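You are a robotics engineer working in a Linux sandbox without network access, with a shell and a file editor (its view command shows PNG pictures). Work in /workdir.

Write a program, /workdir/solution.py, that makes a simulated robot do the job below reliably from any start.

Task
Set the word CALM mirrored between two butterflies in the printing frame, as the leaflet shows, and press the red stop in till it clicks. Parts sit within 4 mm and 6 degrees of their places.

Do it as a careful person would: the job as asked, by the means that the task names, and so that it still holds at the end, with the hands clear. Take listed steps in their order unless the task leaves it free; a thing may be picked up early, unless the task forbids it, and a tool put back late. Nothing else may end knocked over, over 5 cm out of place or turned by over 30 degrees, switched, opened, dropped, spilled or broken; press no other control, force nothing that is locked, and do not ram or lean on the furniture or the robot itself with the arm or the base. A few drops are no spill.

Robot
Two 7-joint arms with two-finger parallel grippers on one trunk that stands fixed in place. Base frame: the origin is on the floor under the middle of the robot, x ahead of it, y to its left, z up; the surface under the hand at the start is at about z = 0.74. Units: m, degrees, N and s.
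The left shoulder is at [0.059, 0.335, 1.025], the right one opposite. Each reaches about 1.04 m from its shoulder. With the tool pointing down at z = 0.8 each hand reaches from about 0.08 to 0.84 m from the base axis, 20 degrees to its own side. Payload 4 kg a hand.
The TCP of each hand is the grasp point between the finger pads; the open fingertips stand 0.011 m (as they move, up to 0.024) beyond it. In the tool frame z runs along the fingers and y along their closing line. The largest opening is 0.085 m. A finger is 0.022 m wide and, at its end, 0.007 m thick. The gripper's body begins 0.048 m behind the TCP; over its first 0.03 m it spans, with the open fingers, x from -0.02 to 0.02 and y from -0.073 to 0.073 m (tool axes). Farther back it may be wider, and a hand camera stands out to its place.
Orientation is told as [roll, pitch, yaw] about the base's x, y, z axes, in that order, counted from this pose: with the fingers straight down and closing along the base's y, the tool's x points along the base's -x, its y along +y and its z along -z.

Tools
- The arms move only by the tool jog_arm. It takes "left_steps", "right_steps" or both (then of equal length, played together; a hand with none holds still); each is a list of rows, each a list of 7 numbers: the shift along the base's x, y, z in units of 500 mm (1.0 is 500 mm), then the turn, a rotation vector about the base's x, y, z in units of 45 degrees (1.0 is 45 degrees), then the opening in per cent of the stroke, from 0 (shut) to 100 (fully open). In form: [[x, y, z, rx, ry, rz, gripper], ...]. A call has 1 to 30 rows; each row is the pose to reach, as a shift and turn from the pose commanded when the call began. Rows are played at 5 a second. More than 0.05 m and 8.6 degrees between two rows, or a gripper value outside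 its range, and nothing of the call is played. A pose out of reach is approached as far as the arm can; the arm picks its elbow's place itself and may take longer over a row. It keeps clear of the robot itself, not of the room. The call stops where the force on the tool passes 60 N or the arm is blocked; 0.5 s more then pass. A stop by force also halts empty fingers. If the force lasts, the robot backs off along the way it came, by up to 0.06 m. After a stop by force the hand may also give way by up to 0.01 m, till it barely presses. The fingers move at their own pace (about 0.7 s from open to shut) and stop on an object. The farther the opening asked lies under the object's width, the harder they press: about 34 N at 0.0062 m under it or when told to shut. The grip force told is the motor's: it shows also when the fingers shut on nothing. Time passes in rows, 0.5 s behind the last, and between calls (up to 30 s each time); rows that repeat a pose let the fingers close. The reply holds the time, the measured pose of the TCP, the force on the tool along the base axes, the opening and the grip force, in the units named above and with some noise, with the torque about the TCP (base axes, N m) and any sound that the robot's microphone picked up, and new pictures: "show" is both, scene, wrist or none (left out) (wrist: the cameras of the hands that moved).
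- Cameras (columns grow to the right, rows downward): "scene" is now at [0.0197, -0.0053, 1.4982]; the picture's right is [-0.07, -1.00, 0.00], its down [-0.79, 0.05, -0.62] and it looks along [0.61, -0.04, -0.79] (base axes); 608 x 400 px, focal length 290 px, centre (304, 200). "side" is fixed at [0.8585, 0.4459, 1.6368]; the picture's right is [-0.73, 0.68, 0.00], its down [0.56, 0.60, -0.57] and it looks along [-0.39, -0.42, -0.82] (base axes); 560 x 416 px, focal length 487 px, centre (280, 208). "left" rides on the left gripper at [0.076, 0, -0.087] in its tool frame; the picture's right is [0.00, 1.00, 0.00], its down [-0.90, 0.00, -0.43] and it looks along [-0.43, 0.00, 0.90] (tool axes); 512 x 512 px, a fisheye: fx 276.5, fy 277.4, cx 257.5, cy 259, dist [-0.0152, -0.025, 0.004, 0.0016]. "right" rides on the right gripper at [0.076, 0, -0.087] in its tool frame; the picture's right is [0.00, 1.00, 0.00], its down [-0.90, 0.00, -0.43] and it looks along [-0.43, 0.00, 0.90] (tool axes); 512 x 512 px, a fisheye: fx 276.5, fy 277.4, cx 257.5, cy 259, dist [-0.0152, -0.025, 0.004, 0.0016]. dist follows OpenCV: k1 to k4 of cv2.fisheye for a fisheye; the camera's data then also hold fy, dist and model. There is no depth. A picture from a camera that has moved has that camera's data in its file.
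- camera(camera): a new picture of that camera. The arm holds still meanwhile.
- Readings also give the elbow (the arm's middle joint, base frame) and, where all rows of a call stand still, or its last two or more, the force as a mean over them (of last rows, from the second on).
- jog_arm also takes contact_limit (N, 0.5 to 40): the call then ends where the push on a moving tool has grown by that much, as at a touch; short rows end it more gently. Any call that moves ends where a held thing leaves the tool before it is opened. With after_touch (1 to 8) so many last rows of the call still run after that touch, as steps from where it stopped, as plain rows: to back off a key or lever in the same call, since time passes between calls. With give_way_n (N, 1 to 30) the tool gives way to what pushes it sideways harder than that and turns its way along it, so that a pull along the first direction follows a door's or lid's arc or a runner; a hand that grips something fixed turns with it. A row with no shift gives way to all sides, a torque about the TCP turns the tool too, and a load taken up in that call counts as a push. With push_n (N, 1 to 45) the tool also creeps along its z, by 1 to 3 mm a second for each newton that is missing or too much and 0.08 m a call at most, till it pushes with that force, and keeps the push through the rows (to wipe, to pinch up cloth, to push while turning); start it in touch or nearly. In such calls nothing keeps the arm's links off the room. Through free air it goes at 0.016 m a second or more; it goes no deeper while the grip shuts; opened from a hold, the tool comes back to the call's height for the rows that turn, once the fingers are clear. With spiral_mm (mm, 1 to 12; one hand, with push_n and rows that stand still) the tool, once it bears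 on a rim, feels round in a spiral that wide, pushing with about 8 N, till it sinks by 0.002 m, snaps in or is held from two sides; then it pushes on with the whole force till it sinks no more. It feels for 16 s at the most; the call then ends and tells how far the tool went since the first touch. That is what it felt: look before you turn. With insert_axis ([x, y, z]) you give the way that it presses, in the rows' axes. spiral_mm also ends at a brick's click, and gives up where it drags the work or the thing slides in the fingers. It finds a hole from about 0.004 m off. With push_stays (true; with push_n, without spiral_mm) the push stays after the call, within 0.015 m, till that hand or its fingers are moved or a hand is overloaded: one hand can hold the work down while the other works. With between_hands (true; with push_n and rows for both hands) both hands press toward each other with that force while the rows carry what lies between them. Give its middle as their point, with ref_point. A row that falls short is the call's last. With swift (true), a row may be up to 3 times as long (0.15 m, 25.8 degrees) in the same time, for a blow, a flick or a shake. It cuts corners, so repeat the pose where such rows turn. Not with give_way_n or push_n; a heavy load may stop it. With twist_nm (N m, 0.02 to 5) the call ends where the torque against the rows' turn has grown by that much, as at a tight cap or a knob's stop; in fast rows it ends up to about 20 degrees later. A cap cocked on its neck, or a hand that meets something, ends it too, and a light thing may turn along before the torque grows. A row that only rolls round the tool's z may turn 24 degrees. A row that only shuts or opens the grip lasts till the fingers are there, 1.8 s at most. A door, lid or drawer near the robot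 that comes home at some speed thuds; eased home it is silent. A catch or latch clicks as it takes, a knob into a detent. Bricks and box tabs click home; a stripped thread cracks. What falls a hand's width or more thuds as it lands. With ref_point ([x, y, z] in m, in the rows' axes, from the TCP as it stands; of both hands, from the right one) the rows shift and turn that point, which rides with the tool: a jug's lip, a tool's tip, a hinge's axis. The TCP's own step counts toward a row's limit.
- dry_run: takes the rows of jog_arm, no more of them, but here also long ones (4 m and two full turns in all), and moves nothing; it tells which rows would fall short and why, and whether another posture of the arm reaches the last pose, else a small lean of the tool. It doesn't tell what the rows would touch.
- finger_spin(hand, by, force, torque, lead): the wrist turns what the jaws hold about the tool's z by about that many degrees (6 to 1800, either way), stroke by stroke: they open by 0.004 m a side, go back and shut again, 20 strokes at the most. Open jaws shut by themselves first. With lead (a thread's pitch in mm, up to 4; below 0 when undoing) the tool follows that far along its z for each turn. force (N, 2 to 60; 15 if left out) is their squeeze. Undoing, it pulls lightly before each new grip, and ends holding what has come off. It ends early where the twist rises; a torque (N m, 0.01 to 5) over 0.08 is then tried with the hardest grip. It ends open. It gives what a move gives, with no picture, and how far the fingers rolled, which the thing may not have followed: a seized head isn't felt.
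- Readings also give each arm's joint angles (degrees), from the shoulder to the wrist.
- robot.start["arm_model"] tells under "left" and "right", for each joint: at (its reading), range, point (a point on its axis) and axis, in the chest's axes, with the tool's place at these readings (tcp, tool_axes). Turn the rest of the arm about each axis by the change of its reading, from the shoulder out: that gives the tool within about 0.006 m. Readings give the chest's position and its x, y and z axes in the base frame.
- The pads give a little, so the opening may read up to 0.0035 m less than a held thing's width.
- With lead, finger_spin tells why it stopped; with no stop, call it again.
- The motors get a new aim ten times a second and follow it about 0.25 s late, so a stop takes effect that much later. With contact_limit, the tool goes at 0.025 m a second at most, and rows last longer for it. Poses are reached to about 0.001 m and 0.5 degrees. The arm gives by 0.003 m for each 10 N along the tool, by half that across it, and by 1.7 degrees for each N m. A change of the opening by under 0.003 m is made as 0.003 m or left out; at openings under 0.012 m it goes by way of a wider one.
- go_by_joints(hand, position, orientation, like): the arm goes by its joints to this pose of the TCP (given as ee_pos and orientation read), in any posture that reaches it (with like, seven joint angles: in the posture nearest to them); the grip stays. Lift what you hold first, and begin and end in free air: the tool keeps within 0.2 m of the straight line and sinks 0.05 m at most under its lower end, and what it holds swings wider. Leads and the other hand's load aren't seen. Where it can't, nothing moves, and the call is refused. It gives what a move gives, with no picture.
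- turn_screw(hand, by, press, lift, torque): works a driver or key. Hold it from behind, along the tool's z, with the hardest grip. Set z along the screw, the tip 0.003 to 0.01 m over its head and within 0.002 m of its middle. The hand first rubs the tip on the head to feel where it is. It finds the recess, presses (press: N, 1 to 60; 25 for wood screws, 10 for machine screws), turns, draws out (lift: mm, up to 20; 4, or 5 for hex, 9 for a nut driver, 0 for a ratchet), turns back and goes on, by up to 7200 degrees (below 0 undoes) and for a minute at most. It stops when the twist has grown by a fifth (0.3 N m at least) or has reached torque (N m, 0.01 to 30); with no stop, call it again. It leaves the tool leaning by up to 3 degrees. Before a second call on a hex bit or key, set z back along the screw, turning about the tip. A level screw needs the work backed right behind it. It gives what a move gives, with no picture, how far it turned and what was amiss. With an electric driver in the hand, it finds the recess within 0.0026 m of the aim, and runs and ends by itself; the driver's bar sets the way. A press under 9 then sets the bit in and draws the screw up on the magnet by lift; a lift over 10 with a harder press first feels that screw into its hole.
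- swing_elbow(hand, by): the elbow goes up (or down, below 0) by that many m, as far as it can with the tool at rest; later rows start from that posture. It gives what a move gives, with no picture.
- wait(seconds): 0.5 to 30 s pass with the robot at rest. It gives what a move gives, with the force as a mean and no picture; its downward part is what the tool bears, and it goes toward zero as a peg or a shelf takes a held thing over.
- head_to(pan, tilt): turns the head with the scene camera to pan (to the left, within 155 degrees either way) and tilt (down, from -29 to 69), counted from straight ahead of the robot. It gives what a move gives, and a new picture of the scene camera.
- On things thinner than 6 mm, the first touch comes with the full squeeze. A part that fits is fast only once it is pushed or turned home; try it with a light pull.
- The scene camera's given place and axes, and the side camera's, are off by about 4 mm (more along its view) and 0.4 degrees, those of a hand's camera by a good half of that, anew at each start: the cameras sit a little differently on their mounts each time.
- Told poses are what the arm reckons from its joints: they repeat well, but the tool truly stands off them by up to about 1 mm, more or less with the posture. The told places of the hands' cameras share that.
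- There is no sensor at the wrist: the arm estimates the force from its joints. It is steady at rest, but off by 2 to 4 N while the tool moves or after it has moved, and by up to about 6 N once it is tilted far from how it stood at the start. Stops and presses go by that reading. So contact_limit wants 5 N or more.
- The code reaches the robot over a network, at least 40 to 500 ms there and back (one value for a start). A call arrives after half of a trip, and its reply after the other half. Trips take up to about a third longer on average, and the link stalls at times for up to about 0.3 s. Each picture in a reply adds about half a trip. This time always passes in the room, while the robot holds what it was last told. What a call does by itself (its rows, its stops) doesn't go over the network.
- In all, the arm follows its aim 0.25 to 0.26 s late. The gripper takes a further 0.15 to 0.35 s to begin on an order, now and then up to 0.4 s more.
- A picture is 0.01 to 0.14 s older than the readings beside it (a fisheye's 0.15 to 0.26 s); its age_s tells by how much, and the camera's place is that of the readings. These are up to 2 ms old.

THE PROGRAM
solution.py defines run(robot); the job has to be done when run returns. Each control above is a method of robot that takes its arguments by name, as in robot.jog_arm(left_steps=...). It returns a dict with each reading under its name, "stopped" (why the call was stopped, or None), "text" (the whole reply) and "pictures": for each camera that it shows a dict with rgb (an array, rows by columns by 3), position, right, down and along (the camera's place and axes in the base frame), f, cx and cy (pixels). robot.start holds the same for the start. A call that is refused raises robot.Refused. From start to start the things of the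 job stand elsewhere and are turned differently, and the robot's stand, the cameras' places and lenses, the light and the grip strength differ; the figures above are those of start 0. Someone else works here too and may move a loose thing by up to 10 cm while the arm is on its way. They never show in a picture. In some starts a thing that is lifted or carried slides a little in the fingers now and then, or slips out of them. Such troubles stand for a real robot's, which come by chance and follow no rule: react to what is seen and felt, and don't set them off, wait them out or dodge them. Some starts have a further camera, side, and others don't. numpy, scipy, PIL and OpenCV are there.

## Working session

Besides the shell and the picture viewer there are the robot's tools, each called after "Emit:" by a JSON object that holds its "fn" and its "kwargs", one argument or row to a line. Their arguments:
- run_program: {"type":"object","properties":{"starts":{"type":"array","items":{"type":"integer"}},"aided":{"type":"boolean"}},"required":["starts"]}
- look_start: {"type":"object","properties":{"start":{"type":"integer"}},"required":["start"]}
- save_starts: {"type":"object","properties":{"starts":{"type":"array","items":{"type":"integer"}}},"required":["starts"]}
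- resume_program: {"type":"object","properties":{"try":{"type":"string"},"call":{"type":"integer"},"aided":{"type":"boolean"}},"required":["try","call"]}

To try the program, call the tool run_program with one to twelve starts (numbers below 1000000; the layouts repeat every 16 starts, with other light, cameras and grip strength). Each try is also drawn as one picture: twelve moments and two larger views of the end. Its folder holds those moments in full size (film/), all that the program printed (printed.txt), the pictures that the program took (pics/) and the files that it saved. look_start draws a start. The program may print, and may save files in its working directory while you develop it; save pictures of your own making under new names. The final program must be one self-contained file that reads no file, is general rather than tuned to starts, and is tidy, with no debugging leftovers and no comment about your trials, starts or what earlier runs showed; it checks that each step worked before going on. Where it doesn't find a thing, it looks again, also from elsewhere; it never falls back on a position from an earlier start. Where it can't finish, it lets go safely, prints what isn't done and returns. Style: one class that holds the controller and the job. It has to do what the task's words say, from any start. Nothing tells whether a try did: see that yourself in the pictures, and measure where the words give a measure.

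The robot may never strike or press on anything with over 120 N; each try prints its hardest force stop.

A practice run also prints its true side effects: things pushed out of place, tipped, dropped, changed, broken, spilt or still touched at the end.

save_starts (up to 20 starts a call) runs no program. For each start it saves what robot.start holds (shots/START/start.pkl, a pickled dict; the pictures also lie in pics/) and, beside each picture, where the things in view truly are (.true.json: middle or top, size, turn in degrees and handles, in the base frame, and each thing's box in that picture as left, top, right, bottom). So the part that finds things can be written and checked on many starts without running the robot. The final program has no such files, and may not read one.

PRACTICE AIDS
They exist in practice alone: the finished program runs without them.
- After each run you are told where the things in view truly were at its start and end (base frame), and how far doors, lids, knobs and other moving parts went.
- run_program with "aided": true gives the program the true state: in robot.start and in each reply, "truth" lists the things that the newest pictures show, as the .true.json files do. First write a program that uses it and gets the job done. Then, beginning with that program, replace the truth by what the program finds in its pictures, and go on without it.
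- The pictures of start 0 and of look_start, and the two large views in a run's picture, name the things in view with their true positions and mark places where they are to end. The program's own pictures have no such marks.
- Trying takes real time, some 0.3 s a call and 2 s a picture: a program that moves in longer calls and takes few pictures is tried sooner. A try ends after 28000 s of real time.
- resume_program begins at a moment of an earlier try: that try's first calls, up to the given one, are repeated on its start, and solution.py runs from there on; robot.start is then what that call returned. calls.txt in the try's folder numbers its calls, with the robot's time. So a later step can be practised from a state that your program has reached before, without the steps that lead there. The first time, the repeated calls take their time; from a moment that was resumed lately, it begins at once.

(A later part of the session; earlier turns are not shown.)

```bash
cd /workdir && wc -l p*.py && cat p3_job.py
```

```text
    99 p1_head.py
     1 p1b.py
   492 p2_old.py
   536 p2_vision.py
   800 p3_bak24.py
   827 p3_bak28.py
   835 p3_bak30.py
   862 p3_bak32.py
   875 p3_job.py
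   596 p3_old.py
    42 p4_dev.py
  5965 total


# ---------------------------------------------------------------- the arm and the hand

def posture(hand, pose):
    """How an arm stands at a pose with its elbow up and a little out, and its strain (under 1 is within reach)."""
    line = pose[:3, 3] - WRIST_TO_TCP * pose[:3, 2] - SHOULDER[hand]
    reach, level = np.linalg.norm(line), unit(np.array([-line[1], line[0], 0]))
    along = min((UPPER_ARM ** 2 - FOREARM ** 2 + reach ** 2) / (2 * reach), UPPER_ARM)
    aside = 0.94 * np.cross(unit(line), level) + 0.34 * SIDE[hand] * level
    forearm = unit(line - unit(line) * along - aside * np.sqrt(UPPER_ARM ** 2 - along ** 2))
    bend, roll = np.degrees(np.arccos(forearm @ pose[:3, 2])), -SIDE[hand] * heading(forearm @ pose[:3, :3])
    # The wrist should bend the way that the elbow does, or at least sideways.
    alike = unit(np.cross(aside, line)) @ unit(np.cross(forearm, pose[:3, 2]))
    ahead = bend * (alike + 0.2 * (1 - alike ** 2))
    across = -SIDE[hand] * (SHOULDER[hand] + line)[1]
    limits = ((reach - 0.65) / 0.065, (0.38 - reach) / 0.08, (across - 0.1) / 0.13,
              (bend - 90) / 20, (32 - ahead) / 20, (abs(roll) - 135) / 35)
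    return Record(roll=roll, strain=max(0, *limits))


def swing_path(hand, start, roll, goal, shift=0.04, angle=8):
    """Poses from start, where the wrist has that roll, to goal; they turn the way round that the wrist's stops allow."""
    ends = []
    for pose, wrist in ((start, roll), (goal, posture(hand, goal).roll)):
        lean = unit(np.cross(pose[:3, 2], Z)) * np.degrees(np.arccos(np.clip(-pose[2, 2], -1, 1)))
        near = heading(pose[:3, 3] - SHOULDER[hand]) + SIDE[hand] * (145 - wrist)
        twist = heading(turn(-lean) @ -pose[:3, 0])
        ends.append(np.r_[pose[:3, 3], lean[:2], near + (twist - near + 180) % 360 - 180])
    change = ends[1] - ends[0]
    count = int(max(np.linalg.norm(change[:3]) / shift, (np.linalg.norm(change[3:5]) + abs(change[5])) / angle)) + 1
    return [rigid(turn((*at[3:5], 0)) @ turn(at[5] * Z) @ TOOL_DOWN, at[:3]) for at in np.linspace(*ends, count + 1)[1:]]


def straight_path(start, goal, shift, angle=4):
    way, rotation = goal[:3, 3] - start[:3, 3], turn_vector(goal[:3, :3] @ start[:3, :3].T)
    count = int(max(np.linalg.norm(way) / shift, np.linalg.norm(rotation) / angle)) + 1
    return [rigid(turn(rotation * k / count) @ start[:3, :3], start[:3, 3] + way * k / count) for k in range(1, count + 1)]


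def shifted(pose, shift):
    return rigid(pose[:3, :3], pose[:3, 3] + shift)


def tilt(pose):
    return np.degrees(np.arccos(np.clip(pose[2, 2], -1, 1)))


def lies_flat(pose):
    return np.abs(pose[2, :3]).max() > np.cos(np.radians(6))


def levelled(pose):
    """The pose laid flat on one of its faces, if it nearly is."""
    up = max(np.vstack([pose[:3, :3].T, -pose[:3, :3].T]), key=lambda face: face[2])
    return rigid(turn(np.degrees(np.cross(up, Z))) @ pose[:3, :3], pose[:3, 3]) if lies_flat(pose) else pose


@lru_cache(None)
def hand_points(gap):
    """Points on the outside of the fingers, the gripper's body, the wrist and the camera, with room to draw back."""
    finger = np.vstack([grid(np.linspace(-0.5, 0.5, 7) * FINGER_WIDTH, (gap / 2, gap / 2 + thick * MM), [tip_length(gap) - back * MM])
                        for back, thick in ((0, 7), (4, 7), (8, 8), (14, 10), (20, 14), (30, 20), (45, 28))])
    body = grid((-0.02, 0.02), np.linspace(-0.073, 0.073, 11), (-0.048, -0.063, -0.078))
    wrist = [(x, y, z) for x, y in arc(0, 0, 0.047, 0.047, 0, 330, 12) for z in np.linspace(-0.078, -0.38, 8)]
    camera = CAMERA_AT + grid((-0.025, 0, 0.022), (-0.03, -0.01, 0.01, 0.03), (0.012, -0.03, -0.07))
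    return np.vstack([finger, finger * (1, -1, 1), body, wrist, camera])


def grip_width(kind, closing):
    return abs(closing) @ (WIDTH[kind], DEPTH, TYPE_HEIGHT)


def grip_pose(kind, closing, approach, tip):
    """The tool's pose in a part's axes, with the middle between its fingertips at tip."""
    return rigid(np.array([np.cross(closing, approach), closing, approach]).T, tip - approach * tip_length(grip_width(kind, closing)))


def twins(kind, pose, axes=(Z,)):
    """The pose and, for the stop, those that look the same: half a turn round these axes."""
    return [pose] + [pose @ rigid(turn(180 * axis)) for axis in axes if kind not in GLYPHS]


def box_of(part):
    return part.pose, half_size(part.kind) + Z * relief(part.kind) / 2


# ---------------------------------------------------------------- the job

class Typesetter:
    """Moves the robot and does the job.  A step that doesn't work raises RuntimeError."""

    def __init__(self, robot):
        self.robot, self.reading = robot, robot.start
        self.hand, self.held = "left", None
        self.aim = {hand: self.measured(hand) for hand in SIDE}
        self.opening = dict.fromkeys(SIDE, STROKE)
        self.mount, self.drift = {}, {hand: [] for hand in SIDE}
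        self.frame, self.leaflet, self.shelf, self.board = None, None, None, None
        self.overview, self.parts, self.line = [], [], []
        # Since a part was last lifted: the spots and the grips that were tried.
        self.vain, self.missed = [], []
        self.stop_top, self.clicked, self.margin = np.zeros(3), False, 0
        # Whether the frame and its line need another look before the next step, and what may lie loose on it.
        self.in_doubt, self.suspects = False, []

    # ------------------------------------------------------------ moving

    def call(self, control, **arguments):
        """Runs one of the robot's controls and listens for a click."""
        reply = getattr(self.robot, control)(**arguments)
        self.clicked |= any(sound in str(reply.get("heard")) for sound in ("snap", "click"))
        return reply

    def measured(self, hand):
        roll, pitch, yaw = self.reading[hand + "_orientation"]
        return rigid(turn(yaw * Z) @ turn(pitch * Y) @ turn(roll * X) @ TOOL_DOWN, self.reading[hand + "_ee_pos"])

    @property
    def tool(self):
        return self.measured(self.hand)

    @property
    def gap(self):
        return self.reading[self.hand + "_finger_gap"]

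    def inward(self):
        """The level direction from the working hand to its shoulder."""
        return unit((SHOULDER[self.hand] - self.tool[:3, 3]) * (1, 1, 0))

    def rows(self, hand, poses):
        """These poses as the steps of one call, counted from where the hand was last sent."""
        start, opening = self.aim[hand], 100 * self.opening[hand] / STROKE
        rows = [np.r_[(pose[:3, 3] - start[:3, 3]) / 0.5, turn_vector(pose[:3, :3] @ start[:3, :3].T) / 45, opening] for pose in poses]
        return {hand + "_steps": [row.tolist() for row in rows]}

    def play(self, poses, **limits):
        """Takes the hand through these poses and tells whether it was stopped or fell short."""
        for first in range(0, len(poses), 20):
            chunk = poses[first:first + 20]
            self.reading = self.call("jog_arm", **self.rows(self.hand, chunk), **limits)
            off = inverse(chunk[-1]) @ self.tool
            if not self.reading["stopped"] and (np.linalg.norm(off[:3, 3]) > 0.002 or np.linalg.norm(turn_vector(off[:3, :3])) > 1.5): note("OFF", off[:3, 3] * 1000, turn_vector(off[:3, :3]), limits)  #dev
            short = np.linalg.norm(off[:3, 3]) > 0.006 or np.linalg.norm(turn_vector(off[:3, :3])) > 4
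            stopped = self.reading["stopped"] or short
            self.aim[self.hand] = self.tool if stopped else chunk[-1]
            if self.held and (self.gap < self.held.width - 0.005 or "left the tool" in str(stopped)):
                kind = self.held.kind
                self.release()
                self.parts[-1].pose[2, 3] = self.ground(self.parts[-1].pose[:3, 3]) + TYPE_HEIGHT / 2
                self.suspects = [kind] if np.linalg.norm((self.tool - self.frame)[:2, 3]) < 0.18 else []
                raise RuntimeError(f"the {kind} slipped out of the fingers")
            if stopped:
                return True
        return False

    def move(self, goal, step=0.015, **limits):
        """A short straight move; tells whether it was stopped or fell short."""
        return self.play(straight_path(self.aim[self.hand], goal, step), **limits)

    def nudge(self, way, step=0.015, **limits):
        return self.move(shifted(self.aim[self.hand], way), step, **limits)

    def route(self, goal):
        """The legs of a way to a pose: up if need be, then over all on the table, clear of the leaflet and the shelf."""
        start, roll, points = self.aim[self.hand], self.reading[self.hand + "_joint angles"][6], hand_points(STROKE)
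        boxes = [box for box in (self.leaflet, self.shelf) if box]
        for detour in ((0, 0, 0), (-0.06, 0, 0), (0, -0.06, 0), (-0.12, 0, 0), (-0.12, -0.12, 0), (-0.2, 0, 0)):
            stops = [shifted(pose, detour + Z * max(0, TABLE + 0.073 - carry(pose, points)[:, 2].min())) for pose in (start, goal)]
            over = swing_path(self.hand, stops[0], roll, stops[1])
            if all(box_distance(carry(pose, points), *box).min() > 0.01 for pose in over[:-1] for box in boxes):
                break
        up, on = straight_path(start, stops[0], 0.04), over + straight_path(stops[1], goal, 0.04) + [goal] * 2
        return [up, on] if stops[0][2, 3] - start[2, 3] > 0.02 else [up + on]

    def travel(self, goal):
        """Goes to a pose in free air and comes to rest there."""
        for _ in range(2):
            if not any(self.play(leg) for leg in self.route(goal)):
                return
            if self.reading["stopped"]:
                break
        self.unwind()
        raise RuntimeError(f"the {self.hand} hand didn't get where it was sent")

    def unwind(self):
        """Frees an arm that is stuck: lifts the hand and the elbow, and parks it by its joints."""
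        self.nudge(max(0, TABLE + 0.2 - self.tool[2, 3]) * (Z + 0.3 * self.inward()))
        self.call("swing_elbow", hand=self.hand, by=0.3)
        self.park_joints()

    def park_joints(self):
        self.reading = self.call("go_by_joints", hand=self.hand, position=list(PARKING[self.hand]), orientation=[0, 0, 0],
                                 like=PARKED_JOINTS)
        self.aim[self.hand] = self.tool

    def can_reach(self, hand, goals):
        """Asks the robot whether a hand can go through these poses."""
        poses, start, roll = [], self.aim[hand], self.reading[hand + "_joint angles"][6]
        for goal in goals:
            poses += swing_path(hand, start, roll, goal, 0.5, 70)
            start, roll = goal, posture(hand, goal).roll
        reply = self.call("dry_run", **self.rows(hand, poses))
        note("dry", hand, reply["text"])  #dev
        return "every row is in reach" in reply["text"]

    def set_fingers(self, opening):
        self.opening[self.hand] = opening
        self.play([self.aim[self.hand]] * 2)

    def park(self):
        self.opening[self.hand] = STROKE
        self.travel(rigid(TOOL_DOWN, PARKING[self.hand]))
        self.park_joints()

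    def use(self, hand):
        """Makes this the working hand; the other one is parked."""
        if hand != self.hand:
            self.park()
            self.hand = hand

    def clearance(self, pose, gap, ground, beside=None):
        """How far the hand at a pose stays from the ground and from all known things but one."""
        points = carry(pose, hand_points(gap))
        frame = shifted(self.frame, -Z * FRAME_HEIGHT / 2), np.r_[FRAME_HALF, FRAME_HEIGHT / 2]
        boxes = [frame, self.leaflet, self.shelf, self.board]
        boxes += [box_of(part) for part in self.parts if part is not beside and np.linalg.norm(part.pose[:3, 3] - pose[:3, 3]) < 0.2]
        boxes += [(seat, half + self.margin * X) for seat, half in map(box_of, self.set_parts())]
        return min(points[:, 2].min() - ground, *(box_distance(points, *box).min() for box in boxes if box))

    # ------------------------------------------------------------ looking

    def snap(self):
        """A view from the hand's camera, in the axes of the arm's readings."""
        view = make_view(self.call("camera", camera=self.hand)["pictures"][self.hand], self.mount.get(self.hand, np.eye(4)), self.gap)
        self.drift[self.hand].append(self.tool[:3, 3] - view.tool[:3, 3])
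        drift = np.median(self.drift[self.hand][-12:], 0)
        view.pose, view.tool = shifted(view.pose, drift), shifted(view.tool, drift)
        keep(view, self)  #dev
        return view

    def viewpoint(self, hand, point, twist, distance, beyond=0.0):
        """A pose that has the point that far ahead of the fingers, leaning outward if need be; None if there is none."""
        for lean in (0, 10, 20, 30):
            axes = turn(lean * unit(np.cross(point - SHOULDER[hand], Z))) @ turn(twist * Z) @ TOOL_DOWN
            pose = rigid(axes, point - axes @ (-beyond, 0, distance))
            if posture(hand, pose).strain < 0.85 and self.clearance(pose, STROKE, TABLE + 0.03) > 0.012:
                return pose
        return None

    def look_at(self, point, twists, count, distance=0.08, beyond=0.0):
        """Views of a point, with the hand turned to the first so many of these twists that it can reach."""
        views = []
        for twist in twists:
            pose = self.viewpoint(self.hand, point, twist, distance, beyond)
            if pose is not None and len(views) < count:
                self.opening[self.hand] = STROKE
                self.travel(pose)
                views.append(self.snap())
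        return views

    def easy_twists(self, point, *offsets):
        """Twists counted from the one that has the camera nearly under the forearm."""
        return [heading(point - SHOULDER[self.hand]) + SIDE[self.hand] * offset for offset in offsets]

    def nearer_hand(self, point):
        return min(SIDE, key=lambda hand: np.linalg.norm(point - SHOULDER[hand]) - 0.08 * (hand == self.hand))

    def set_parts(self):
        """The parts that are in the frame already."""
        return [Record(kind=kind, pose=self.frame @ self.seat(index)) for index, kind in enumerate(self.line)]

    def covers(self):
        """The boxes that may hide a loose part: the parts that are set, the frame's four walls and the leaflet."""
        boxes = [(pose, half - 0.7 * MM) for pose, half in map(box_of, self.set_parts())]
        for axis, side in itertools.product(np.eye(2), (1, -1)):
            middle, half = side * axis * (FRAME_HALF + SLOT_HALF) / 2, FRAME_HALF - axis * (FRAME_HALF + SLOT_HALF) / 2
            boxes.append((self.frame @ rigid(origin=np.r_[middle, -FRAME_HEIGHT / 2]), np.r_[half, FRAME_HEIGHT / 2 - 0.5 * MM]))
        return boxes + [self.leaflet]

    def on_frame(self, point):
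< truncated lines 295-608 >
....1), self.covers())
        last = judge(views[-1:], part.kind, pose, self.covers())
        note("last look", describe(last), (pose[:3, 3] - plan.pose[:3, 3]) * 1000)  #dev
        if last.score < 0.38 or np.linalg.norm(pose[:3, 3] - plan.pose[:3, 3]) > 0.006:
            raise RuntimeError(f"the {part.kind} isn't where it was")
        goal = pose @ plan.grip
        if not self.can_reach(self.hand, [goal, shifted(goal, 0.045 * Z)]):
            raise RuntimeError(f"the {self.hand} arm couldn't lift the {part.kind} with this grip")
        self.in_doubt |= self.on_frame(pose[:3, 3])
        if (self.move(goal @ rigid(origin=-0.012 * Z), 0.005, contact_limit=7)
                or self.nudge(goal[:3, 3] - self.tool[:3, 3], 0.003, contact_limit=7)):
            raise RuntimeError(f"the fingers met something on their way round the {part.kind}")
        self.set_fingers(0.0)
        if not -0.0045 < self.gap - plan.width < 0.002:
            raise RuntimeError(f"the fingers didn't close on the {part.kind}")
        self.parts = [other for other in self.parts if other is not part]
        between = carry(inverse(self.tool), pose[:3, 3]) * (1, 0, 1) + Y * inverse(plan.grip)[1, 3]
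        note("gripped", (between - inverse(plan.grip)[:3, 3]) * 1000, self.gap * 1000)  #dev
        self.held = Record(kind=part.kind, pose=rigid(plan.grip[:3, :3].T, between), width=plan.width)
        if self.nudge(0.04 * Z, 0.008):
            self.lower()
            raise RuntimeError(f"the {part.kind} didn't come up")

    def refit_held(self, view):
        """Finds how the part sits in the fingers now, and tells whether it was seen there."""
        kind, held = self.held.kind, view.tool @ self.held.pose
        closing, upright = np.abs(self.held.pose[1, :3]), np.abs(held[2, :3])

        def fit(shift, pitch, leeway, swing):
            start = rigid(turn(pitch * view.tool[:3, 1]) @ held[:3, :3], held[:3, 3] + shift * MM)
            leeway = np.r_[0.5 * closing + leeway * (1 - closing), 0.05 + swing * closing]
            return judge([view], kind, fit_pose([view], kind, start, (8, 5, 3, 2, 1.5, 1.5), leeway))

        sunk = max((fit(-drop * Z, 0, 0.2 + 2 * upright, 0) for drop in (0, 4)), key=lambda fit: fit.score)
        starts = itertools.product((0 * Z, 5 * Z, 5 * X, -5 * X), (0, -12, 12))
        swung = max((fit(view.tool[:3, :3] @ shift, pitch, 5, 10) for shift, pitch in starts), key=lambda fit: fit.score)
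        apart = inverse(sunk.pose) @ swung.pose
        differs = np.linalg.norm(apart[:3, 3]) > 0.005 or np.linalg.norm(turn_vector(apart[:3, :3])) > 5.5
        best = swung if swung.score > sunk.score + (0.07 if differs else 0.22) else sunk
        for f in (sunk, swung): moved = inverse(view.tool) @ f.pose; note("held", f is best, f.score, (moved[:3, 3] - self.held.pose[:3, 3]) * 1000, turn_vector(moved[:3, :3] @ self.held.pose[:3, :3].T))  #dev
        if best.score > 0.45:
            self.held.pose = inverse(view.tool) @ best.pose
        return best.score > 0.45

    def release(self):
        """Counts the held part among the loose ones again, where it is now."""
        part, self.held = Record(kind=self.held.kind, pose=self.tool @ self.held.pose, score=0, read=True), None
        self.parts.append(part)
        if part.kind == "stop":
            self.stop_top = part.pose[:3, 2]

    def let_go(self):
        """Opens the fingers a little and draws them off whatever is between them."""
        if self.held:
            self.release()
        self.set_fingers(min(self.gap + 0.012, STROKE))
        self.nudge(0.015 * Z - 0.02 * self.tool[:3, 2], 0.008)

    def put_down(self, goal):
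        """Sets the held part down on the table, by touch."""
        self.travel(shifted(goal, 0.04 * Z) @ inverse(self.held.pose))
        self.refit_held(self.snap())
        tool = goal @ inverse(self.held.pose)
        if self.move(shifted(tool, 0.012 * Z), 0.005, contact_limit=7):
            # Whatever lies there counts as an unread part from now on, so that another spot is chosen.
            self.parts.append(Record(kind=self.held.kind, pose=goal, score=0, read=False))
            raise RuntimeError(f"something is in the way of the {self.held.kind}")
        self.move(shifted(tool, -0.006 * Z), 0.001, contact_limit=5)
        note("put down", (self.tool[:3, 3] - tool[:3, 3]) * 1000)  #dev
        self.let_go()

    def put_aside(self):
        """Sets the held part down on a bare spot, after something has gone wrong."""
        self.nudge(0.03 * Z, 0.005)
        part = Record(kind=self.held.kind)
        place = self.best_place(self.hand, inverse(self.held.pose), self.resting_places(part), part)
        if place is None:
            self.lower()
        else:
            self.put_down(place[1])

    def lower(self):
        """Sets the held part down on whatever lies under it."""
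        self.nudge((TABLE - self.tool[2, 3]) * Z, 0.003, contact_limit=5)
        self.let_go()

    def insert(self):
        """Lowers the held part into the slot, slides it up to its neighbour and lets go."""
        kind, seat = self.held.kind, self.seat()
        hover = shifted(self.frame @ seat, 0.05 * Z) @ inverse(self.held.pose)
        overlook = shifted(hover, (self.frame[:3, 3] - hover[:3, 3] - 0.04 * hover[:3, 0]) * (1, 1, 0) + 0.02 * Z)
        views = []
        if posture(self.hand, overlook).strain < 1 and self.clearance(overlook, DEPTH, TABLE) > 0.012:
            self.travel(overlook)
            views.append(self.snap())
            self.refit_frame(views)
        self.travel(shifted(self.frame @ seat, 0.032 * Z) @ inverse(self.held.pose))
        views.append(self.snap())
        if not self.refit_held(views[-1]):
            raise RuntimeError(f"the {kind} wasn't seen in the fingers")
        if not (self.refit_frame(views) or self.refit_frame(views[-1:])):
            self.in_doubt = True
            raise RuntimeError("the frame wasn't seen")
        seat = self.frame @ seat

        def off_seat():
            return carry(inverse(seat), (self.tool @ self.held.pose)[:3, 3])

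        def go(way, step, **limits):
            return self.nudge(seat[:3, :3] @ way, step, **limits)

        lowest = max(0, self.frame[2, 3] - carry(seat @ inverse(self.held.pose), hand_points(DEPTH))[:, 2].min())
        entry = np.array([0 if kind == "stop" else 0.003, 0, SLOT_DEPTH + 0.002])
        # Until the part is in, any of the others may have fallen into its way.
        self.suspects = sorted(set(LINE[len(self.line):]))
        self.move(seat @ rigid(origin=(0.0035, 0, 0.028)) @ inverse(self.held.pose), 0.004)
        if go(np.array([0.0035, 0, SLOT_DEPTH + 0.005]) - off_seat(), 0.003, contact_limit=7):
            raise RuntimeError(f"the {kind} met something over the slot")
        for along, aside in ((0, 0), (0, 0), (-1, 1), (-1, -1), (0, 2), (0, -2)):
            note("above", off_seat() * 1000, "lowest", lowest * 1000)  #dev
            go((entry + np.array([along, aside, 0]) * MM - off_seat()) * (0.9, 0.8, 1), 0.001, contact_limit=7)
            note("entry", off_seat() * 1000)  #dev
            go((lowest + 0.0025 - off_seat()[2]) * Z, 0.001, contact_limit=8)
            note("lowered", off_seat() * 1000)  #dev
            if off_seat()[2] < SLOT_DEPTH - 0.004:
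                break
            go((SLOT_DEPTH + 0.005 - off_seat()[2]) * Z, 0.002)
        else:
            raise RuntimeError(f"the {kind} didn't go into the slot")
        if kind == "stop":
            go((0.002 - off_seat()[0]) * X, 0.001)
        else:
            go((-0.002 - off_seat()[0]) * X, 0.001)
            note("slid", off_seat() * 1000)  #dev
            go(0.001 * X, 0.001)
        go(-0.004 * Z, 0.001, contact_limit=5)
        note("seated", off_seat() * 1000)  #dev
        self.let_go()

    def sits(self, index, views):
        """Whether the views show a part of the line in its place, the right way round."""
        kind, seat, covers = LINE[index], self.frame @ self.seat(index), self.covers()
        covers = covers[:index] + covers[index + (index < len(self.line)):]
        fit = judge(views, kind, fit_pose(views, kind, seat, leeway=(3, 0.5, 0.5, 0.5, 0.5, 0.5), covers=covers), covers)
        off = inverse(seat) @ fit.pose
        note("sits", index, describe(fit), off[:3, 3] * 1000, turn_vector(off[:3, :3]))  #dev
        in_place = np.linalg.norm(off[:3, 3] - X * MM) < 0.0035 and np.linalg.norm(turn_vector(off[:3, :3])) < 5
        return in_place and fit.score > (0.55 if kind in GLYPHS else 0.45)

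    def check_seat(self, index, first_views):
        """Whether a part of the line is in its place; looks from more sides before it says no."""
        point = (self.frame @ self.seat(index))[:3, 3]
        more = (self.look_at(point, [twist], 1) for twist in self.easy_twists(point, 20, 110, 200, 65, 155))
        for views in filter(None, itertools.chain([first_views], more)):
            self.refit_frame(views)
            if self.sits(index, views):
                return True
        return False

    def check_line(self):
        """Looks at the parts that were set; from the first one that is out of place on, they no longer count as set."""
        views = self.view_frame(2)
        count = next((index for index in range(len(self.line)) if not self.check_seat(index, views)), len(self.line))
        self.line, self.in_doubt = self.line[:count], False

    def pressing_pose(self, along):
        """The hand and the pose that put the lowest edge of the shut fingertips on the stop's top, that far off its middle."""
        top = carry(self.frame, np.array([SLOT_HALF[0] - WIDTH["stop"] / 2 - MM + along, 0, TYPE_HEIGHT - SLOT_DEPTH]))
        tips = grid((-1, 1), (-1, 1), [1]) * (*TIPS_HALF, tip_length(0))
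        options = []
        for hand, twist, lean in itertools.product(SIDE, range(0, 360, 90), (0, 10, 20, 30, 40)):
            axes = turn(lean * unit(np.cross(top - SHOULDER[hand], Z))) @ self.frame[:3, :3] @ turn(twist * Z) @ TOOL_DOWN
            corners = tips @ axes.T
            pose = rigid(axes, top - corners[corners[:, 2] < corners[:, 2].min() + 0.001].mean(0))
            strain = posture(hand, pose).strain
            if strain < 1 and box_distance(carry(pose, hand_points(0)), *self.leaflet).min() > 0.01:
                options.append((2 * strain ** 2 + (lean / 15) ** 2 + 0.3 * (hand != self.hand) + 0.3 * (twist % 180 == 0), hand, pose))
        if not options:
            raise RuntimeError("no hand can press the stop")
        return min(options, key=lambda option: option[0])[1:]

    def press_stop(self, along):
        """Presses on the stop, harder and harder as long as the fingertips stay on it; tells whether it clicked."""
        hand, pose = self.pressing_pose(along)
        self.use(hand)
        self.opening[hand] = 0.0
        self.travel(shifted(pose, 0.025 * Z))
        self.nudge(pose[:3, 3] - self.tool[:3, 3] + 0.008 * Z, 0.004, contact_limit=7)
        self.nudge(pose[:3, 3] - self.tool[:3, 3] - 0.006 * Z, 0.001, contact_limit=5)
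        # The arm yields outward under a push, so a way that leans toward the shoulder presses straight down.
        way = unit(0.3 * self.inward() - Z)
        for force in (10, 16, 21, 26):
            if not self.clicked and np.linalg.norm(self.tool[:3, 3] - pose[:3, 3]) < 0.006:
                self.play([self.aim[hand]] * 6, push_n=force, insert_axis=way.tolist())
                note("press", force, (self.tool[:3, 3] - pose[:3, 3]) * 1000, self.clicked)  #dev
        self.nudge(-0.065 * way, 0.008)
        self.aim[hand] = self.tool
        return self.clicked

    # ------------------------------------------------------------ the steps

    def advance(self):
        """Brings the next part a step on: to a better place on the table, or into the frame for good."""
        if self.in_doubt:
            self.check_line()
        index = len(self.line)
        note("=====", LINE[index], self.reading["time"])  #dev
        part = self.stray_part() or self.locate(LINE[index], (self.frame @ self.seat())[:3, 3])
        self.vain.append(part.pose[:3, 3])
        plan = self.choose_plan(part)
        self.missed.append(plan.pose @ plan.grip)
        self.pick(part, plan)
        self.vain, self.missed = [], []
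        if not plan.to_frame:
            self.put_down(plan.goal)
            return
        self.clicked = False
        self.insert()
        self.opening[self.hand] = STROKE
        self.travel(shifted(self.aim[self.hand], 0.02 * Z))
        if not self.check_seat(index, [self.snap()]):
            raise RuntimeError(f"the {part.kind} doesn't sit in its place")
        self.suspects = []
        if part.kind == "stop" and not self.clicked and not any(self.press_stop(along * MM) for along in (0, -3, 3)):
            self.stop_top = -Z
            raise RuntimeError("the stop doesn't click this way up")
        self.parts.pop()
        self.line.append(part.kind)

    def set_next(self):
        """Gets the next part into the frame, beginning anew when a step goes wrong."""
        count, troubles = len(self.line), 0
        for _ in range(36):
            try:
                if self.held:
                    self.put_aside()
                self.advance()
            except (RuntimeError, self.robot.Refused) as trouble:
                print(f"Trying again: {trouble}.")
                note("TROUBLE", trouble)  #dev
                troubles += 1
                if troubles > 14:
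                    break
                if not self.held:
                    self.let_go()
            if len(self.line) > count:
                return
        raise RuntimeError(f"the {LINE[len(self.line)]} couldn't be set")

    def clear_hands(self):
        """Sets down what is still held and takes the hand away."""
        for step in (self.put_aside, self.lower, self.park):
            try:
                if bool(self.held) != (step == self.park):
                    step()
            except (RuntimeError, self.robot.Refused) as trouble:
                print(f"While clearing the hands: {trouble}.")

    def run(self):
        try:
            self.park()
            self.use("right")
            self.park()
            self.find_scene()
            for hand in ("right", "left"):
                self.survey(hand, SURVEYS[0])
            note("parts", *["\n   " + describe(part) for part in self.parts])  #dev
            while len(self.line) < len(LINE):
                self.set_next()
            self.check_line()
            if len(self.line) < len(LINE):
                raise RuntimeError(f"the {LINE[len(self.line)]} is no longer in its place")
            print("The line is set and the stop has clicked.")
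        except Exception as trouble:
            print(f"Not done: {trouble}. Not known to be set: {', '.join(LINE[len(self.line):]) or 'nothing'}.")
            note("GIVE UP", traceback.format_exc())  #dev
        self.clear_hands()


def run(robot):
    Typesetter(robot).run()
```

```bash
cd /workdir && sed -n 293,612p p3_job.py
```

```text
            frame, frame_score = scan_frame(view, TABLE, np.arange(0.3, 0.95, 0.004), np.arange(-0.5, 0.5, 0.004))
            leaflet, leaflet_score = scan_leaflet(view, TABLE, np.arange(0.55, 1.1, 0.005), np.arange(-0.5, 0.5, 0.005))
            note("scene", frame[:3, 3], heading(frame[:, 0]), frame_score, leaflet[:3, 3], heading(leaflet[:, 0]), leaflet_score)  #dev
            if frame_score > 0.7 and leaflet_score > 0.55:
                half = np.hypot(1, LEAFLET_LEAN) * LEAFLET_HEIGHT / 2
                leaflet = leaflet @ rigid(turn(-np.degrees(np.arctan(LEAFLET_LEAN)) * X)) @ rigid(origin=Z * half)
                self.frame, self.leaflet = frame, (leaflet, np.array([LEAFLET_HALF + 0.01, 0.006, half + 0.01]))
                self.shelf = rigid(origin=(SHELF_FRONT, scan_table_end(view, TABLE), TABLE) + SHELF_HALF * (1, 1, 0)), SHELF_HALF
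                note("shelf", self.shelf[0][1, 3] - SHELF_HALF[1])  #dev
                return
        raise RuntimeError("the frame and the leaflet weren't found")

    def refit_frame(self, views):
        """Brings the frame's pose up to date, also if it was moved; tells whether the views show it."""
        start, steps = self.frame, np.arange(-0.14, 0.14, 0.003)
        for reaches in ((4, 3, 2, 1.5, 1.5), (12, 8, 5, 3, 2, 1.5, 1.5)):
            covers = [(start @ inverse(self.frame) @ pose, half) for pose, half in map(box_of, self.set_parts())]
            if self.held:
                covers += [(view.tool @ self.held.pose, half_size(self.held.kind) + MM) for view in views]
            level = rigid(turn(heading(start[:, 0]) * Z), (*start[:2, 3], TABLE + FRAME_HEIGHT))
            pose = fit_pose(views, "frame", level, reaches, (8, 8, 0.5, 0.02, 0.02, 5), covers)
            score = support(views, "frame", pose, covers).all
            note("frame", pose[:3, 3] * 1000, heading(pose[:, 0]), score)  #dev
            if score > 0.62:
                self.frame = pose
                return True
            start = scan_frame(views[0], TABLE, self.frame[0, 3] + steps, self.frame[1, 3] + steps)[0]
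        return False

    def add_part(self, found):
        """Takes the best of these fits that is good and shows a thing not yet known into the list of loose parts.

        A block on its face shows only its size; if that is about right, it is the one that is being set.
        """
        note("  found", [describe(fit) for fit in found[:2]])  #dev
        wanted = LINE[len(self.line)]
        for fit in sorted(found, key=lambda fit: -fit.score - 0.05 * (fit.kind == wanted and tilt(fit.pose) > 150)):
            new = all(np.linalg.norm(fit.pose[:3, 3] - part.pose[:3, 3]) > 0.017 for part in self.parts + self.set_parts())
            good = fit.score > (0.45 if lies_flat(fit.pose) and not fit.read else 0.57)
            if new and good and min(box_distance(fit.pose[:3, 3], *box) for box in (self.leaflet, self.shelf)) > 0.008:
                fit.pose = levelled(fit.pose)
                self.parts.append(fit)
                return

    def update_parts(self, views, centre, radius, least=0.2):
        """Brings the list of loose parts up to date as far as the views show them round a centre."""
        def shown(point):
            near, corners = np.linalg.norm((point - centre)[:2]) < radius, point + 0.012 * grid((-1, 1), (-1, 1), [0])
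            return [view for view in views if near and in_sight(view, project(view, corners)).all()]

        known, covers = [part for part in self.parts if shown(part.pose[:3, 3])], self.covers()
        self.parts = [part for part in self.parts if not shown(part.pose[:3, 3])]
        for part in known:
            spot = part.pose[:3, 3]
            poses = [fit_pose(shown(spot), part.kind, levelled(part.pose), leeway=(8, 8, 8) + turns, covers=covers)
                     for turns in ((20, 20, 20), (0.5, 0.5, 0.5))]
            fit = max((judge(shown(spot), part.kind, pose, covers) for pose in poses),
                      key=lambda fit: fit.score + 0.06 * lies_flat(fit.pose))
            self.add_part([fit] if fit.read and fit.score > 0.7 else search_parts(shown(spot), spot, self.ground(spot), WIDTH, covers))
        steps = np.arange(-radius - 0.04, radius + 0.04, 0.002)
        masks = [(shifted(self.frame, -0.008 * Z), np.r_[FRAME_HALF + 0.004, 0.014]), (self.leaflet[0], self.leaflet[1] + 0.012)]
        for spot in find_spots(views, TABLE, centre[0] + steps, centre[1] + steps, masks + covers, least)[:20]:
            if shown(spot) and all(np.linalg.norm((spot - part.pose[:3, 3])[:2]) > 0.022 for part in self.parts):
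                self.add_part(search_parts(shown(spot), spot, self.ground(spot), WIDTH, covers))

    def view_frame(self, count):
        """Close views of the frame; if it isn't where it was, the head's camera seeks it anew."""
        for _ in range(2):
            middle = self.frame[:3, 3]
            self.use(self.nearer_hand(middle))
            views = self.look_at(middle, self.easy_twists(middle, 20, 110, 200, 65, 155, 245), count, 0.11)
            if views and self.refit_frame(views):
                return views
            self.park()
            self.find_scene()
        raise RuntimeError("the frame wasn't seen")

    def search_frame(self, kinds):
        """Looks for a part of these kinds on the frame and close beside it, where it doesn't stand out from the ground."""
        views = self.view_frame(3)
        spots = carry(self.frame, 0.032 * grid(range(-4, 5), range(-2, 3), [0]))
        self.add_part([fit for spot in spots for fit in search_parts(views, spot, self.ground(spot), kinds, self.covers())])

    def survey(self, hand, stations, least=0.2):
        """Looks over one side of the table from above; the first time, this also tells how the hand's camera sits."""
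        self.use(hand)
        views = []
        for ahead, aside, twist in stations:
            point = np.array([ahead, self.frame[1, 3] + SIDE[hand] * aside, TABLE])
            point[1] = np.clip(point[1], -0.55, self.shelf[0][1, 3] - SHELF_HALF[1] - 0.14)
            views += self.look_at(point, self.easy_twists(point, twist, twist + 30, twist + 60), 1, 0.19)
        if not views:
            raise RuntimeError(f"the {hand} hand can't look over the table")
        if hand not in self.mount:
            mount, score = fit_mount(views)
            note("mount", hand, mount[:3, 3] * 1000, score)  #dev
            if score < 0.4:
                raise RuntimeError(f"the {hand} camera doesn't show the fingers")
            self.mount[hand] = mount
            for view in views:
                view.pose = view.pose @ mount
        self.refit_frame(views)
        self.update_parts(views, np.array([0.6, self.frame[1, 3] + SIDE[hand] * 0.27, 0]), 0.36, least)
        self.overview = self.overview[-6:] + views

    def nearest_part(self, point, radius):
        near = [part for part in self.parts if np.linalg.norm((part.pose[:3, 3] - point)[:2]) < radius]
        return min(near, key=lambda part: np.linalg.norm(part.pose[:3, 3] - point), default=None)

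    def inspect(self, point):
        """Looks closely at what lies at a point, from all round if its glyph isn't seen at once."""
        self.use(self.nearer_hand(point))
        views = self.look_at(point, self.easy_twists(point, 20, 110, 200, 65, 155, 245), 2)
        self.update_parts(views, point, 0.1)
        for twist in self.easy_twists(point, 170, 230, 280, 110, 60, 10):
            part = self.nearest_part(point, 0.025)
            if part is None or part.read:
                break
            more = self.look_at(part.pose[:3, 3], [twist], 1, 0.055, 0.035)
            views = views[-3:] + more
            if more:
                self.update_parts(views, part.pose[:3, 3], 0.02)
        self.board = find_board(views, np.r_[point[:2], TABLE])
        note("inspected", self.nearest_part(point, 0.025) and describe(self.nearest_part(point, 0.025)), self.board and (self.board[0][:3, 3] - point, self.board[1], heading(self.board[0][:, 0])))  #dev
        return self.nearest_part(point, 0.025)

    def stray_part(self):
        """A loose part on the frame, freshly seen from close by, if one is suspected there and found."""
        kinds, self.suspects = self.suspects, []
        if not kinds:
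            return None
        self.search_frame(kinds)
        spots = [part.pose[:3, 3] for part in reversed(self.parts) if self.on_frame(part.pose[:3, 3])]
        return next(filter(None, map(self.inspect, spots)), None)

    def locate(self, kind, place):
        """A loose part of that kind, freshly seen from close by; after three vain tries at a spot it is sought elsewhere."""
        searches = [partial(self.search_frame, [kind])]
        searches += [partial(self.survey, hand, stations, 0.14) for stations in SURVEYS[1:] + SURVEYS[:1]
                     for hand in sorted(SIDE, key=lambda hand: hand != self.hand)]
        tried = []
        if len(self.vain) > 2:
            tried, self.vain = self.vain, []

        def worth_a_look(part):
            looks = sum(np.linalg.norm(part.pose[:3, 3] - point) < 0.015 for point in tried)
            return looks < 2 if part.kind == kind else looks < 1 and not part.read

        def rank(part):
            return np.linalg.norm(part.pose[:3, 3] - place) + (part.kind != kind) + (not part.read)

        for _ in range(25):
            likely = list(filter(worth_a_look, self.parts))
            if likely:
                tried.append(min(likely, key=rank).pose[:3, 3])
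                part = self.inspect(tried[-1])
                if part and part.kind == kind:
                    return part
            elif searches:
                searches.pop(0)()
        raise RuntimeError(f"the {kind} wasn't found")

    # ------------------------------------------------------------ planning

    def seat(self, index=None):
        """Where a part of the line belongs (the next one, if none is named), in the frame's axes."""
        index = len(self.line) if index is None else index
        half = half_size(LINE[index])
        return rigid(origin=(sum(WIDTH[kind] for kind in LINE[:index]) + half[0] - SLOT_HALF[0], 0, half[2] - SLOT_DEPTH))

    def poses_of(self, part):
        """The poses that a part may be in, with the stop's top at the end where it is thought to be."""
        poses = twins(part.kind, part.pose, (X, Y, Z))
        return [pose for pose in poses if pose[:3, 2] @ self.stop_top > 0.3] or poses

    def opening_for(self, tool, width, part):
        """The opening with which the fingers get round a part, and what its narrowness costs; None if they don't."""
        shut = self.clearance(tool, width, TABLE, part)
        for cost, extra in enumerate((0.018, 0.012, 0.008, 0.005)):
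            least = (1.9 - 0.3 * cost) * MM
            if shut > least and self.clearance(tool, width + extra, TABLE, part) > least:
                return width + extra, 0.3 * cost
        return None

    def plans_to_set(self, part, poses):
        """The ways to take a part by its top, between front and back, straight to its place."""
        half, seat, plans = half_size(part.kind), self.frame @ self.seat(), []
        for pose, flip, pitch in itertools.product(poses, (1, -1), (0, -10, 10, -20, 20, -30, 30)):
            lean = np.radians(pitch)
            depth = 2 * half[2] - SLOT_DEPTH - max(0.002, FINGER_WIDTH / 2 * abs(np.sin(lean)))
            beside = FINGER_WIDTH / 2 / np.cos(lean) + depth * max(np.tan(-lean), 0) + 0.002 - half[0]
            grip = grip_pose(part.kind, flip * Y, turn(pitch * Y) @ -Z, np.array([max(beside, 0), 0, half[2] - depth]))
            if tilt(pose) > 40 or (pose @ grip)[2, 2] > -0.7:
                continue
            for hand in SIDE:
                strain = max(posture(hand, pose @ grip).strain, posture(hand, seat @ grip).strain)
                clear = strain < 1 and box_distance(carry(seat @ grip, hand_points(DEPTH)), *self.leaflet).min() > 0.008
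                opening = clear and self.opening_for(pose @ grip, DEPTH, part)
                if opening:
                    cost = 2 * strain ** 2 + (pitch / 20) ** 2 + opening[1] + 0.3 * (hand != self.hand)
                    plans.append(Record(hand=hand, pose=pose, grip=grip, width=DEPTH, opening=opening[0],
                                        goal=seat, to_frame=True, cost=cost))
        return sorted(plans, key=lambda plan: plan.cost)

    def bare_spots(self, part):
        """Spots on the near side of the table where a part can be set down, the best first."""
        spots = []
        for x, y in grid(np.arange(0.40, 0.57, 0.04), self.frame[1, 3] + np.arange(-0.2, 0.21, 0.05)):
            spot = np.array([x, y, TABLE])
            room = min([box_distance(spot, self.frame, np.r_[FRAME_HALF, FRAME_HEIGHT])]
                       + [np.linalg.norm(spot - other.pose[:3, 3]) - 0.02 for other in self.parts if other is not part])
            if room > 0.05:
                spots.append((10 * clutter(self.overview, spot) - 10 * min(room, 0.1) + 2 * abs(y), spot))
        return [spot for _, spot in sorted(spots, key=lambda pair: pair[0])]

    def resting_places(self, part):
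        """Poses in which a part can be set down, each with the cost of getting it to its place from there."""
        places = []
        for (index, spot), face, yaw in itertools.product(enumerate(self.bare_spots(part)[:2]), FACES, range(0, 360, 30)):
            up = turn(face)[2].round()
            pose = rigid(turn(yaw * Z) @ turn(face), spot + Z * (abs(up) @ half_size(part.kind)))
            if up[2] > 0:
                later = self.plans_to_set(Record(kind=part.kind), twins(part.kind, pose))
                cost = later[0].cost if later else 9
            else:
                side = X if up[2] else up
                grips = [grip_pose(part.kind, flip * np.cross(side, Z), -unit(side + Z * (1 + 2 * up[2])), 0 * Z) for flip in (1, -1)]
                cost = 10 - 10 * up[2] + 2 * min(posture(hand, pose @ grip).strain for hand in SIDE for grip in grips) ** 2
            places.append(Record(pose=pose, up=up, cost=cost + 0.3 * index))
        return places

    def best_place(self, hand, grip, places, part):
        """The cheapest of these places at which a hand with that grip can set a part down, and its cost."""
        options = [(place.cost + 2 * strain ** 2, place.pose) for place in places
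                   if grip[:3, 2] @ place.up < -0.49 and (strain := posture(hand, place.pose @ grip).strain) < 1]
        return next(((cost, pose) for cost, pose in sorted(options, key=lambda option: option[0])
                     if self.clearance(pose @ grip, 0.05, TABLE - 0.02, part) > 2 * MM), None)

    def firm_grip(self, part, pose, closing, approach, up):
        """The grip from that direction that has most of the pads on a part, and has room both now and with that face up."""
        half, across = half_size(part.kind), np.cross(closing, approach)
        axes, width = np.array([across, closing, approach]), grip_width(part.kind, closing)
        on_face = abs(closing) * Z * relief(part.kind) / 2
        tips = on_face + grid((0, -4, 4, -7, 7, -10, 10), [0], range(6, -9, -2)) * MM @ axes
        corners = tips[:, None] + grid((-FINGER_WIDTH / 2, FINGER_WIDTH / 2), (-width / 2 - 0.012, width / 2 + 0.012), [0]) @ axes
        pads = tips[:, None] + grid(np.linspace(-0.01, 0.01, 11), [0], np.linspace(-0.019, -0.001, 10)) @ axes
        share = (np.abs(pads) < half).all(2).mean(1)
        room_now, room_then = carry(pose, corners)[..., 2].min(1) - TABLE, (corners @ up).min(1) + abs(up) @ half
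        usable = (share > 0.17) & (room_now > 0.003) & (room_then > 0.003)
        for index in sorted(np.flatnonzero(usable), key=lambda index: 15 * abs(tips[index] @ across) - share[index]):
            grip = grip_pose(part.kind, closing, approach, tips[index])
            opening = self.opening_for(pose @ grip, width, part)
            if opening:
                cost = 0.5 / share[index] + opening[1] + on_face.any()
                return Record(pose=pose, grip=grip, width=width, opening=opening[0], to_frame=False, cost=cost)
        return None

    def plans_to_stage(self, part, poses):
        """The ways to set a part down on a bare spot, turned so that it is nearer to going into the frame."""
        places, plans = self.resting_places(part), []
        ways = (X, -X, Y, -Y, Z, -Z)
        for pose, closing, pitch, up in itertools.product(poses, ways, range(0, 360, 15), ways):
            approach = turn(pitch * closing) @ np.roll(closing, 1)
            if abs(closing @ pose[2, :3]) < 0.5 and approach @ pose[2, :3] < -0.49 and approach @ up < -0.49:
                plan = self.firm_grip(part, pose, closing, approach, up)
                for hand in SIDE if plan else ():
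                    strain = posture(hand, pose @ plan.grip).strain
                    place = strain < 1 and self.best_place(hand, plan.grip, [place for place in places if place.up @ up > 0], part)
                    if place:
                        cost = plan.cost + place[0] + 2 * strain ** 2 + 0.3 * (hand != self.hand)
                        plans.append(Record(**{**vars(plan), "hand": hand, "goal": place[1], "cost": cost}))
        return sorted(plans, key=lambda plan: plan.cost)

    def choose_plan(self, part):
        """The best plan that is in reach and whose grip hasn't just missed."""
        planners = (self.plans_to_set, self.plans_to_stage)[0 if part.read and part.kind == LINE[len(self.line)] else 1:]
        # Fingers that graze the end of the line may lift its last part along, so they keep a margin there if they can.
        for margin, planner in itertools.product((0.003, 0.0015, 0), planners):
            self.margin = margin
            plans = [plan for plan in planner(part, self.poses_of(part))
                     if not any(np.allclose(plan.pose @ plan.grip, tool, atol=0.12) for tool in self.missed)]
            for plan in plans[:8]:
                self.use(plan.hand)
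                if self.can_reach(plan.hand, [plan.pose @ plan.grip, plan.goal @ plan.grip]):
                    note("plan", plan.hand, plan.to_frame, plan.cost, plan.opening, "grip", plan.grip[:3, 1], plan.grip[:3, 2], plan.grip[:3, 3] * 1000, plan.goal[:3, 3], plan.goal[2, :3])  #dev
                    return plan
        self.missed = []
        self.park()
        raise RuntimeError(f"no hand can take the {part.kind}")

    # ------------------------------------------------------------ handling

    def pick(self, part, plan):
        """Takes a part after a last look at it from two places, and lifts it."""
        before = plan.pose @ plan.grip @ rigid(origin=-0.045 * Z)
        beside = max((before @ rigid(origin=(0, side * 0.05, -0.015)) for side in (1, -1)),
                     key=lambda pose: min(self.clearance(pose, plan.opening, TABLE) / 0.015, 1) - posture(self.hand, pose).strain / 3)
        self.opening[self.hand], views = plan.opening, []
        for pose in (beside, before) if self.clearance(beside, plan.opening, TABLE) > 0.008 else (before,):
            self.travel(pose)
            views.append(self.snap())
        pose = fit_pose(views, part.kind, plan.pose, leeway=(5, 5, 5, 5, 5, 5), covers=self.covers())
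        pose = fit_pose(views, part.kind, levelled(pose), (2, 1.5), (5, 5, 5, 0.1, 0.1, 0.1), self.covers())
        last = judge(views[-1:], part.kind, pose, self.covers())
        note("last look", describe(last), (pose[:3, 3] - plan.pose[:3, 3]) * 1000)  #dev
        if last.score < 0.38 or np.linalg.norm(pose[:3, 3] - plan.pose[:3, 3]) > 0.006:
            raise RuntimeError(f"the {part.kind} isn't where it was")
        goal = pose @ plan.grip
        if not self.can_reach(self.hand, [goal, shifted(goal, 0.045 * Z)]):
            raise RuntimeError(f"the {self.hand} arm couldn't lift the {part.kind} with this grip")
        self.in_doubt |= self.on_frame(pose[:3, 3])
        if (self.move(goal @ rigid(origin=-0.012 * Z), 0.005, contact_limit=7)
                or self.nudge(goal[:3, 3] - self.tool[:3, 3], 0.003, contact_limit=7)):
            raise RuntimeError(f"the fingers met something on their way round the {part.kind}")
        self.set_fingers(0.0)
        if not -0.0045 < self.gap - plan.width < 0.002:
            raise RuntimeError(f"the fingers didn't close on the {part.kind}")
        self.parts = [other for other in self.parts if other is not part]
        between = carry(inverse(self.tool), pose[:3, 3]) * (1, 0, 1) + Y * inverse(plan.grip)[1, 3]
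        note("gripped", (between - inverse(plan.grip)[:3, 3]) * 1000, self.gap * 1000)  #dev
```

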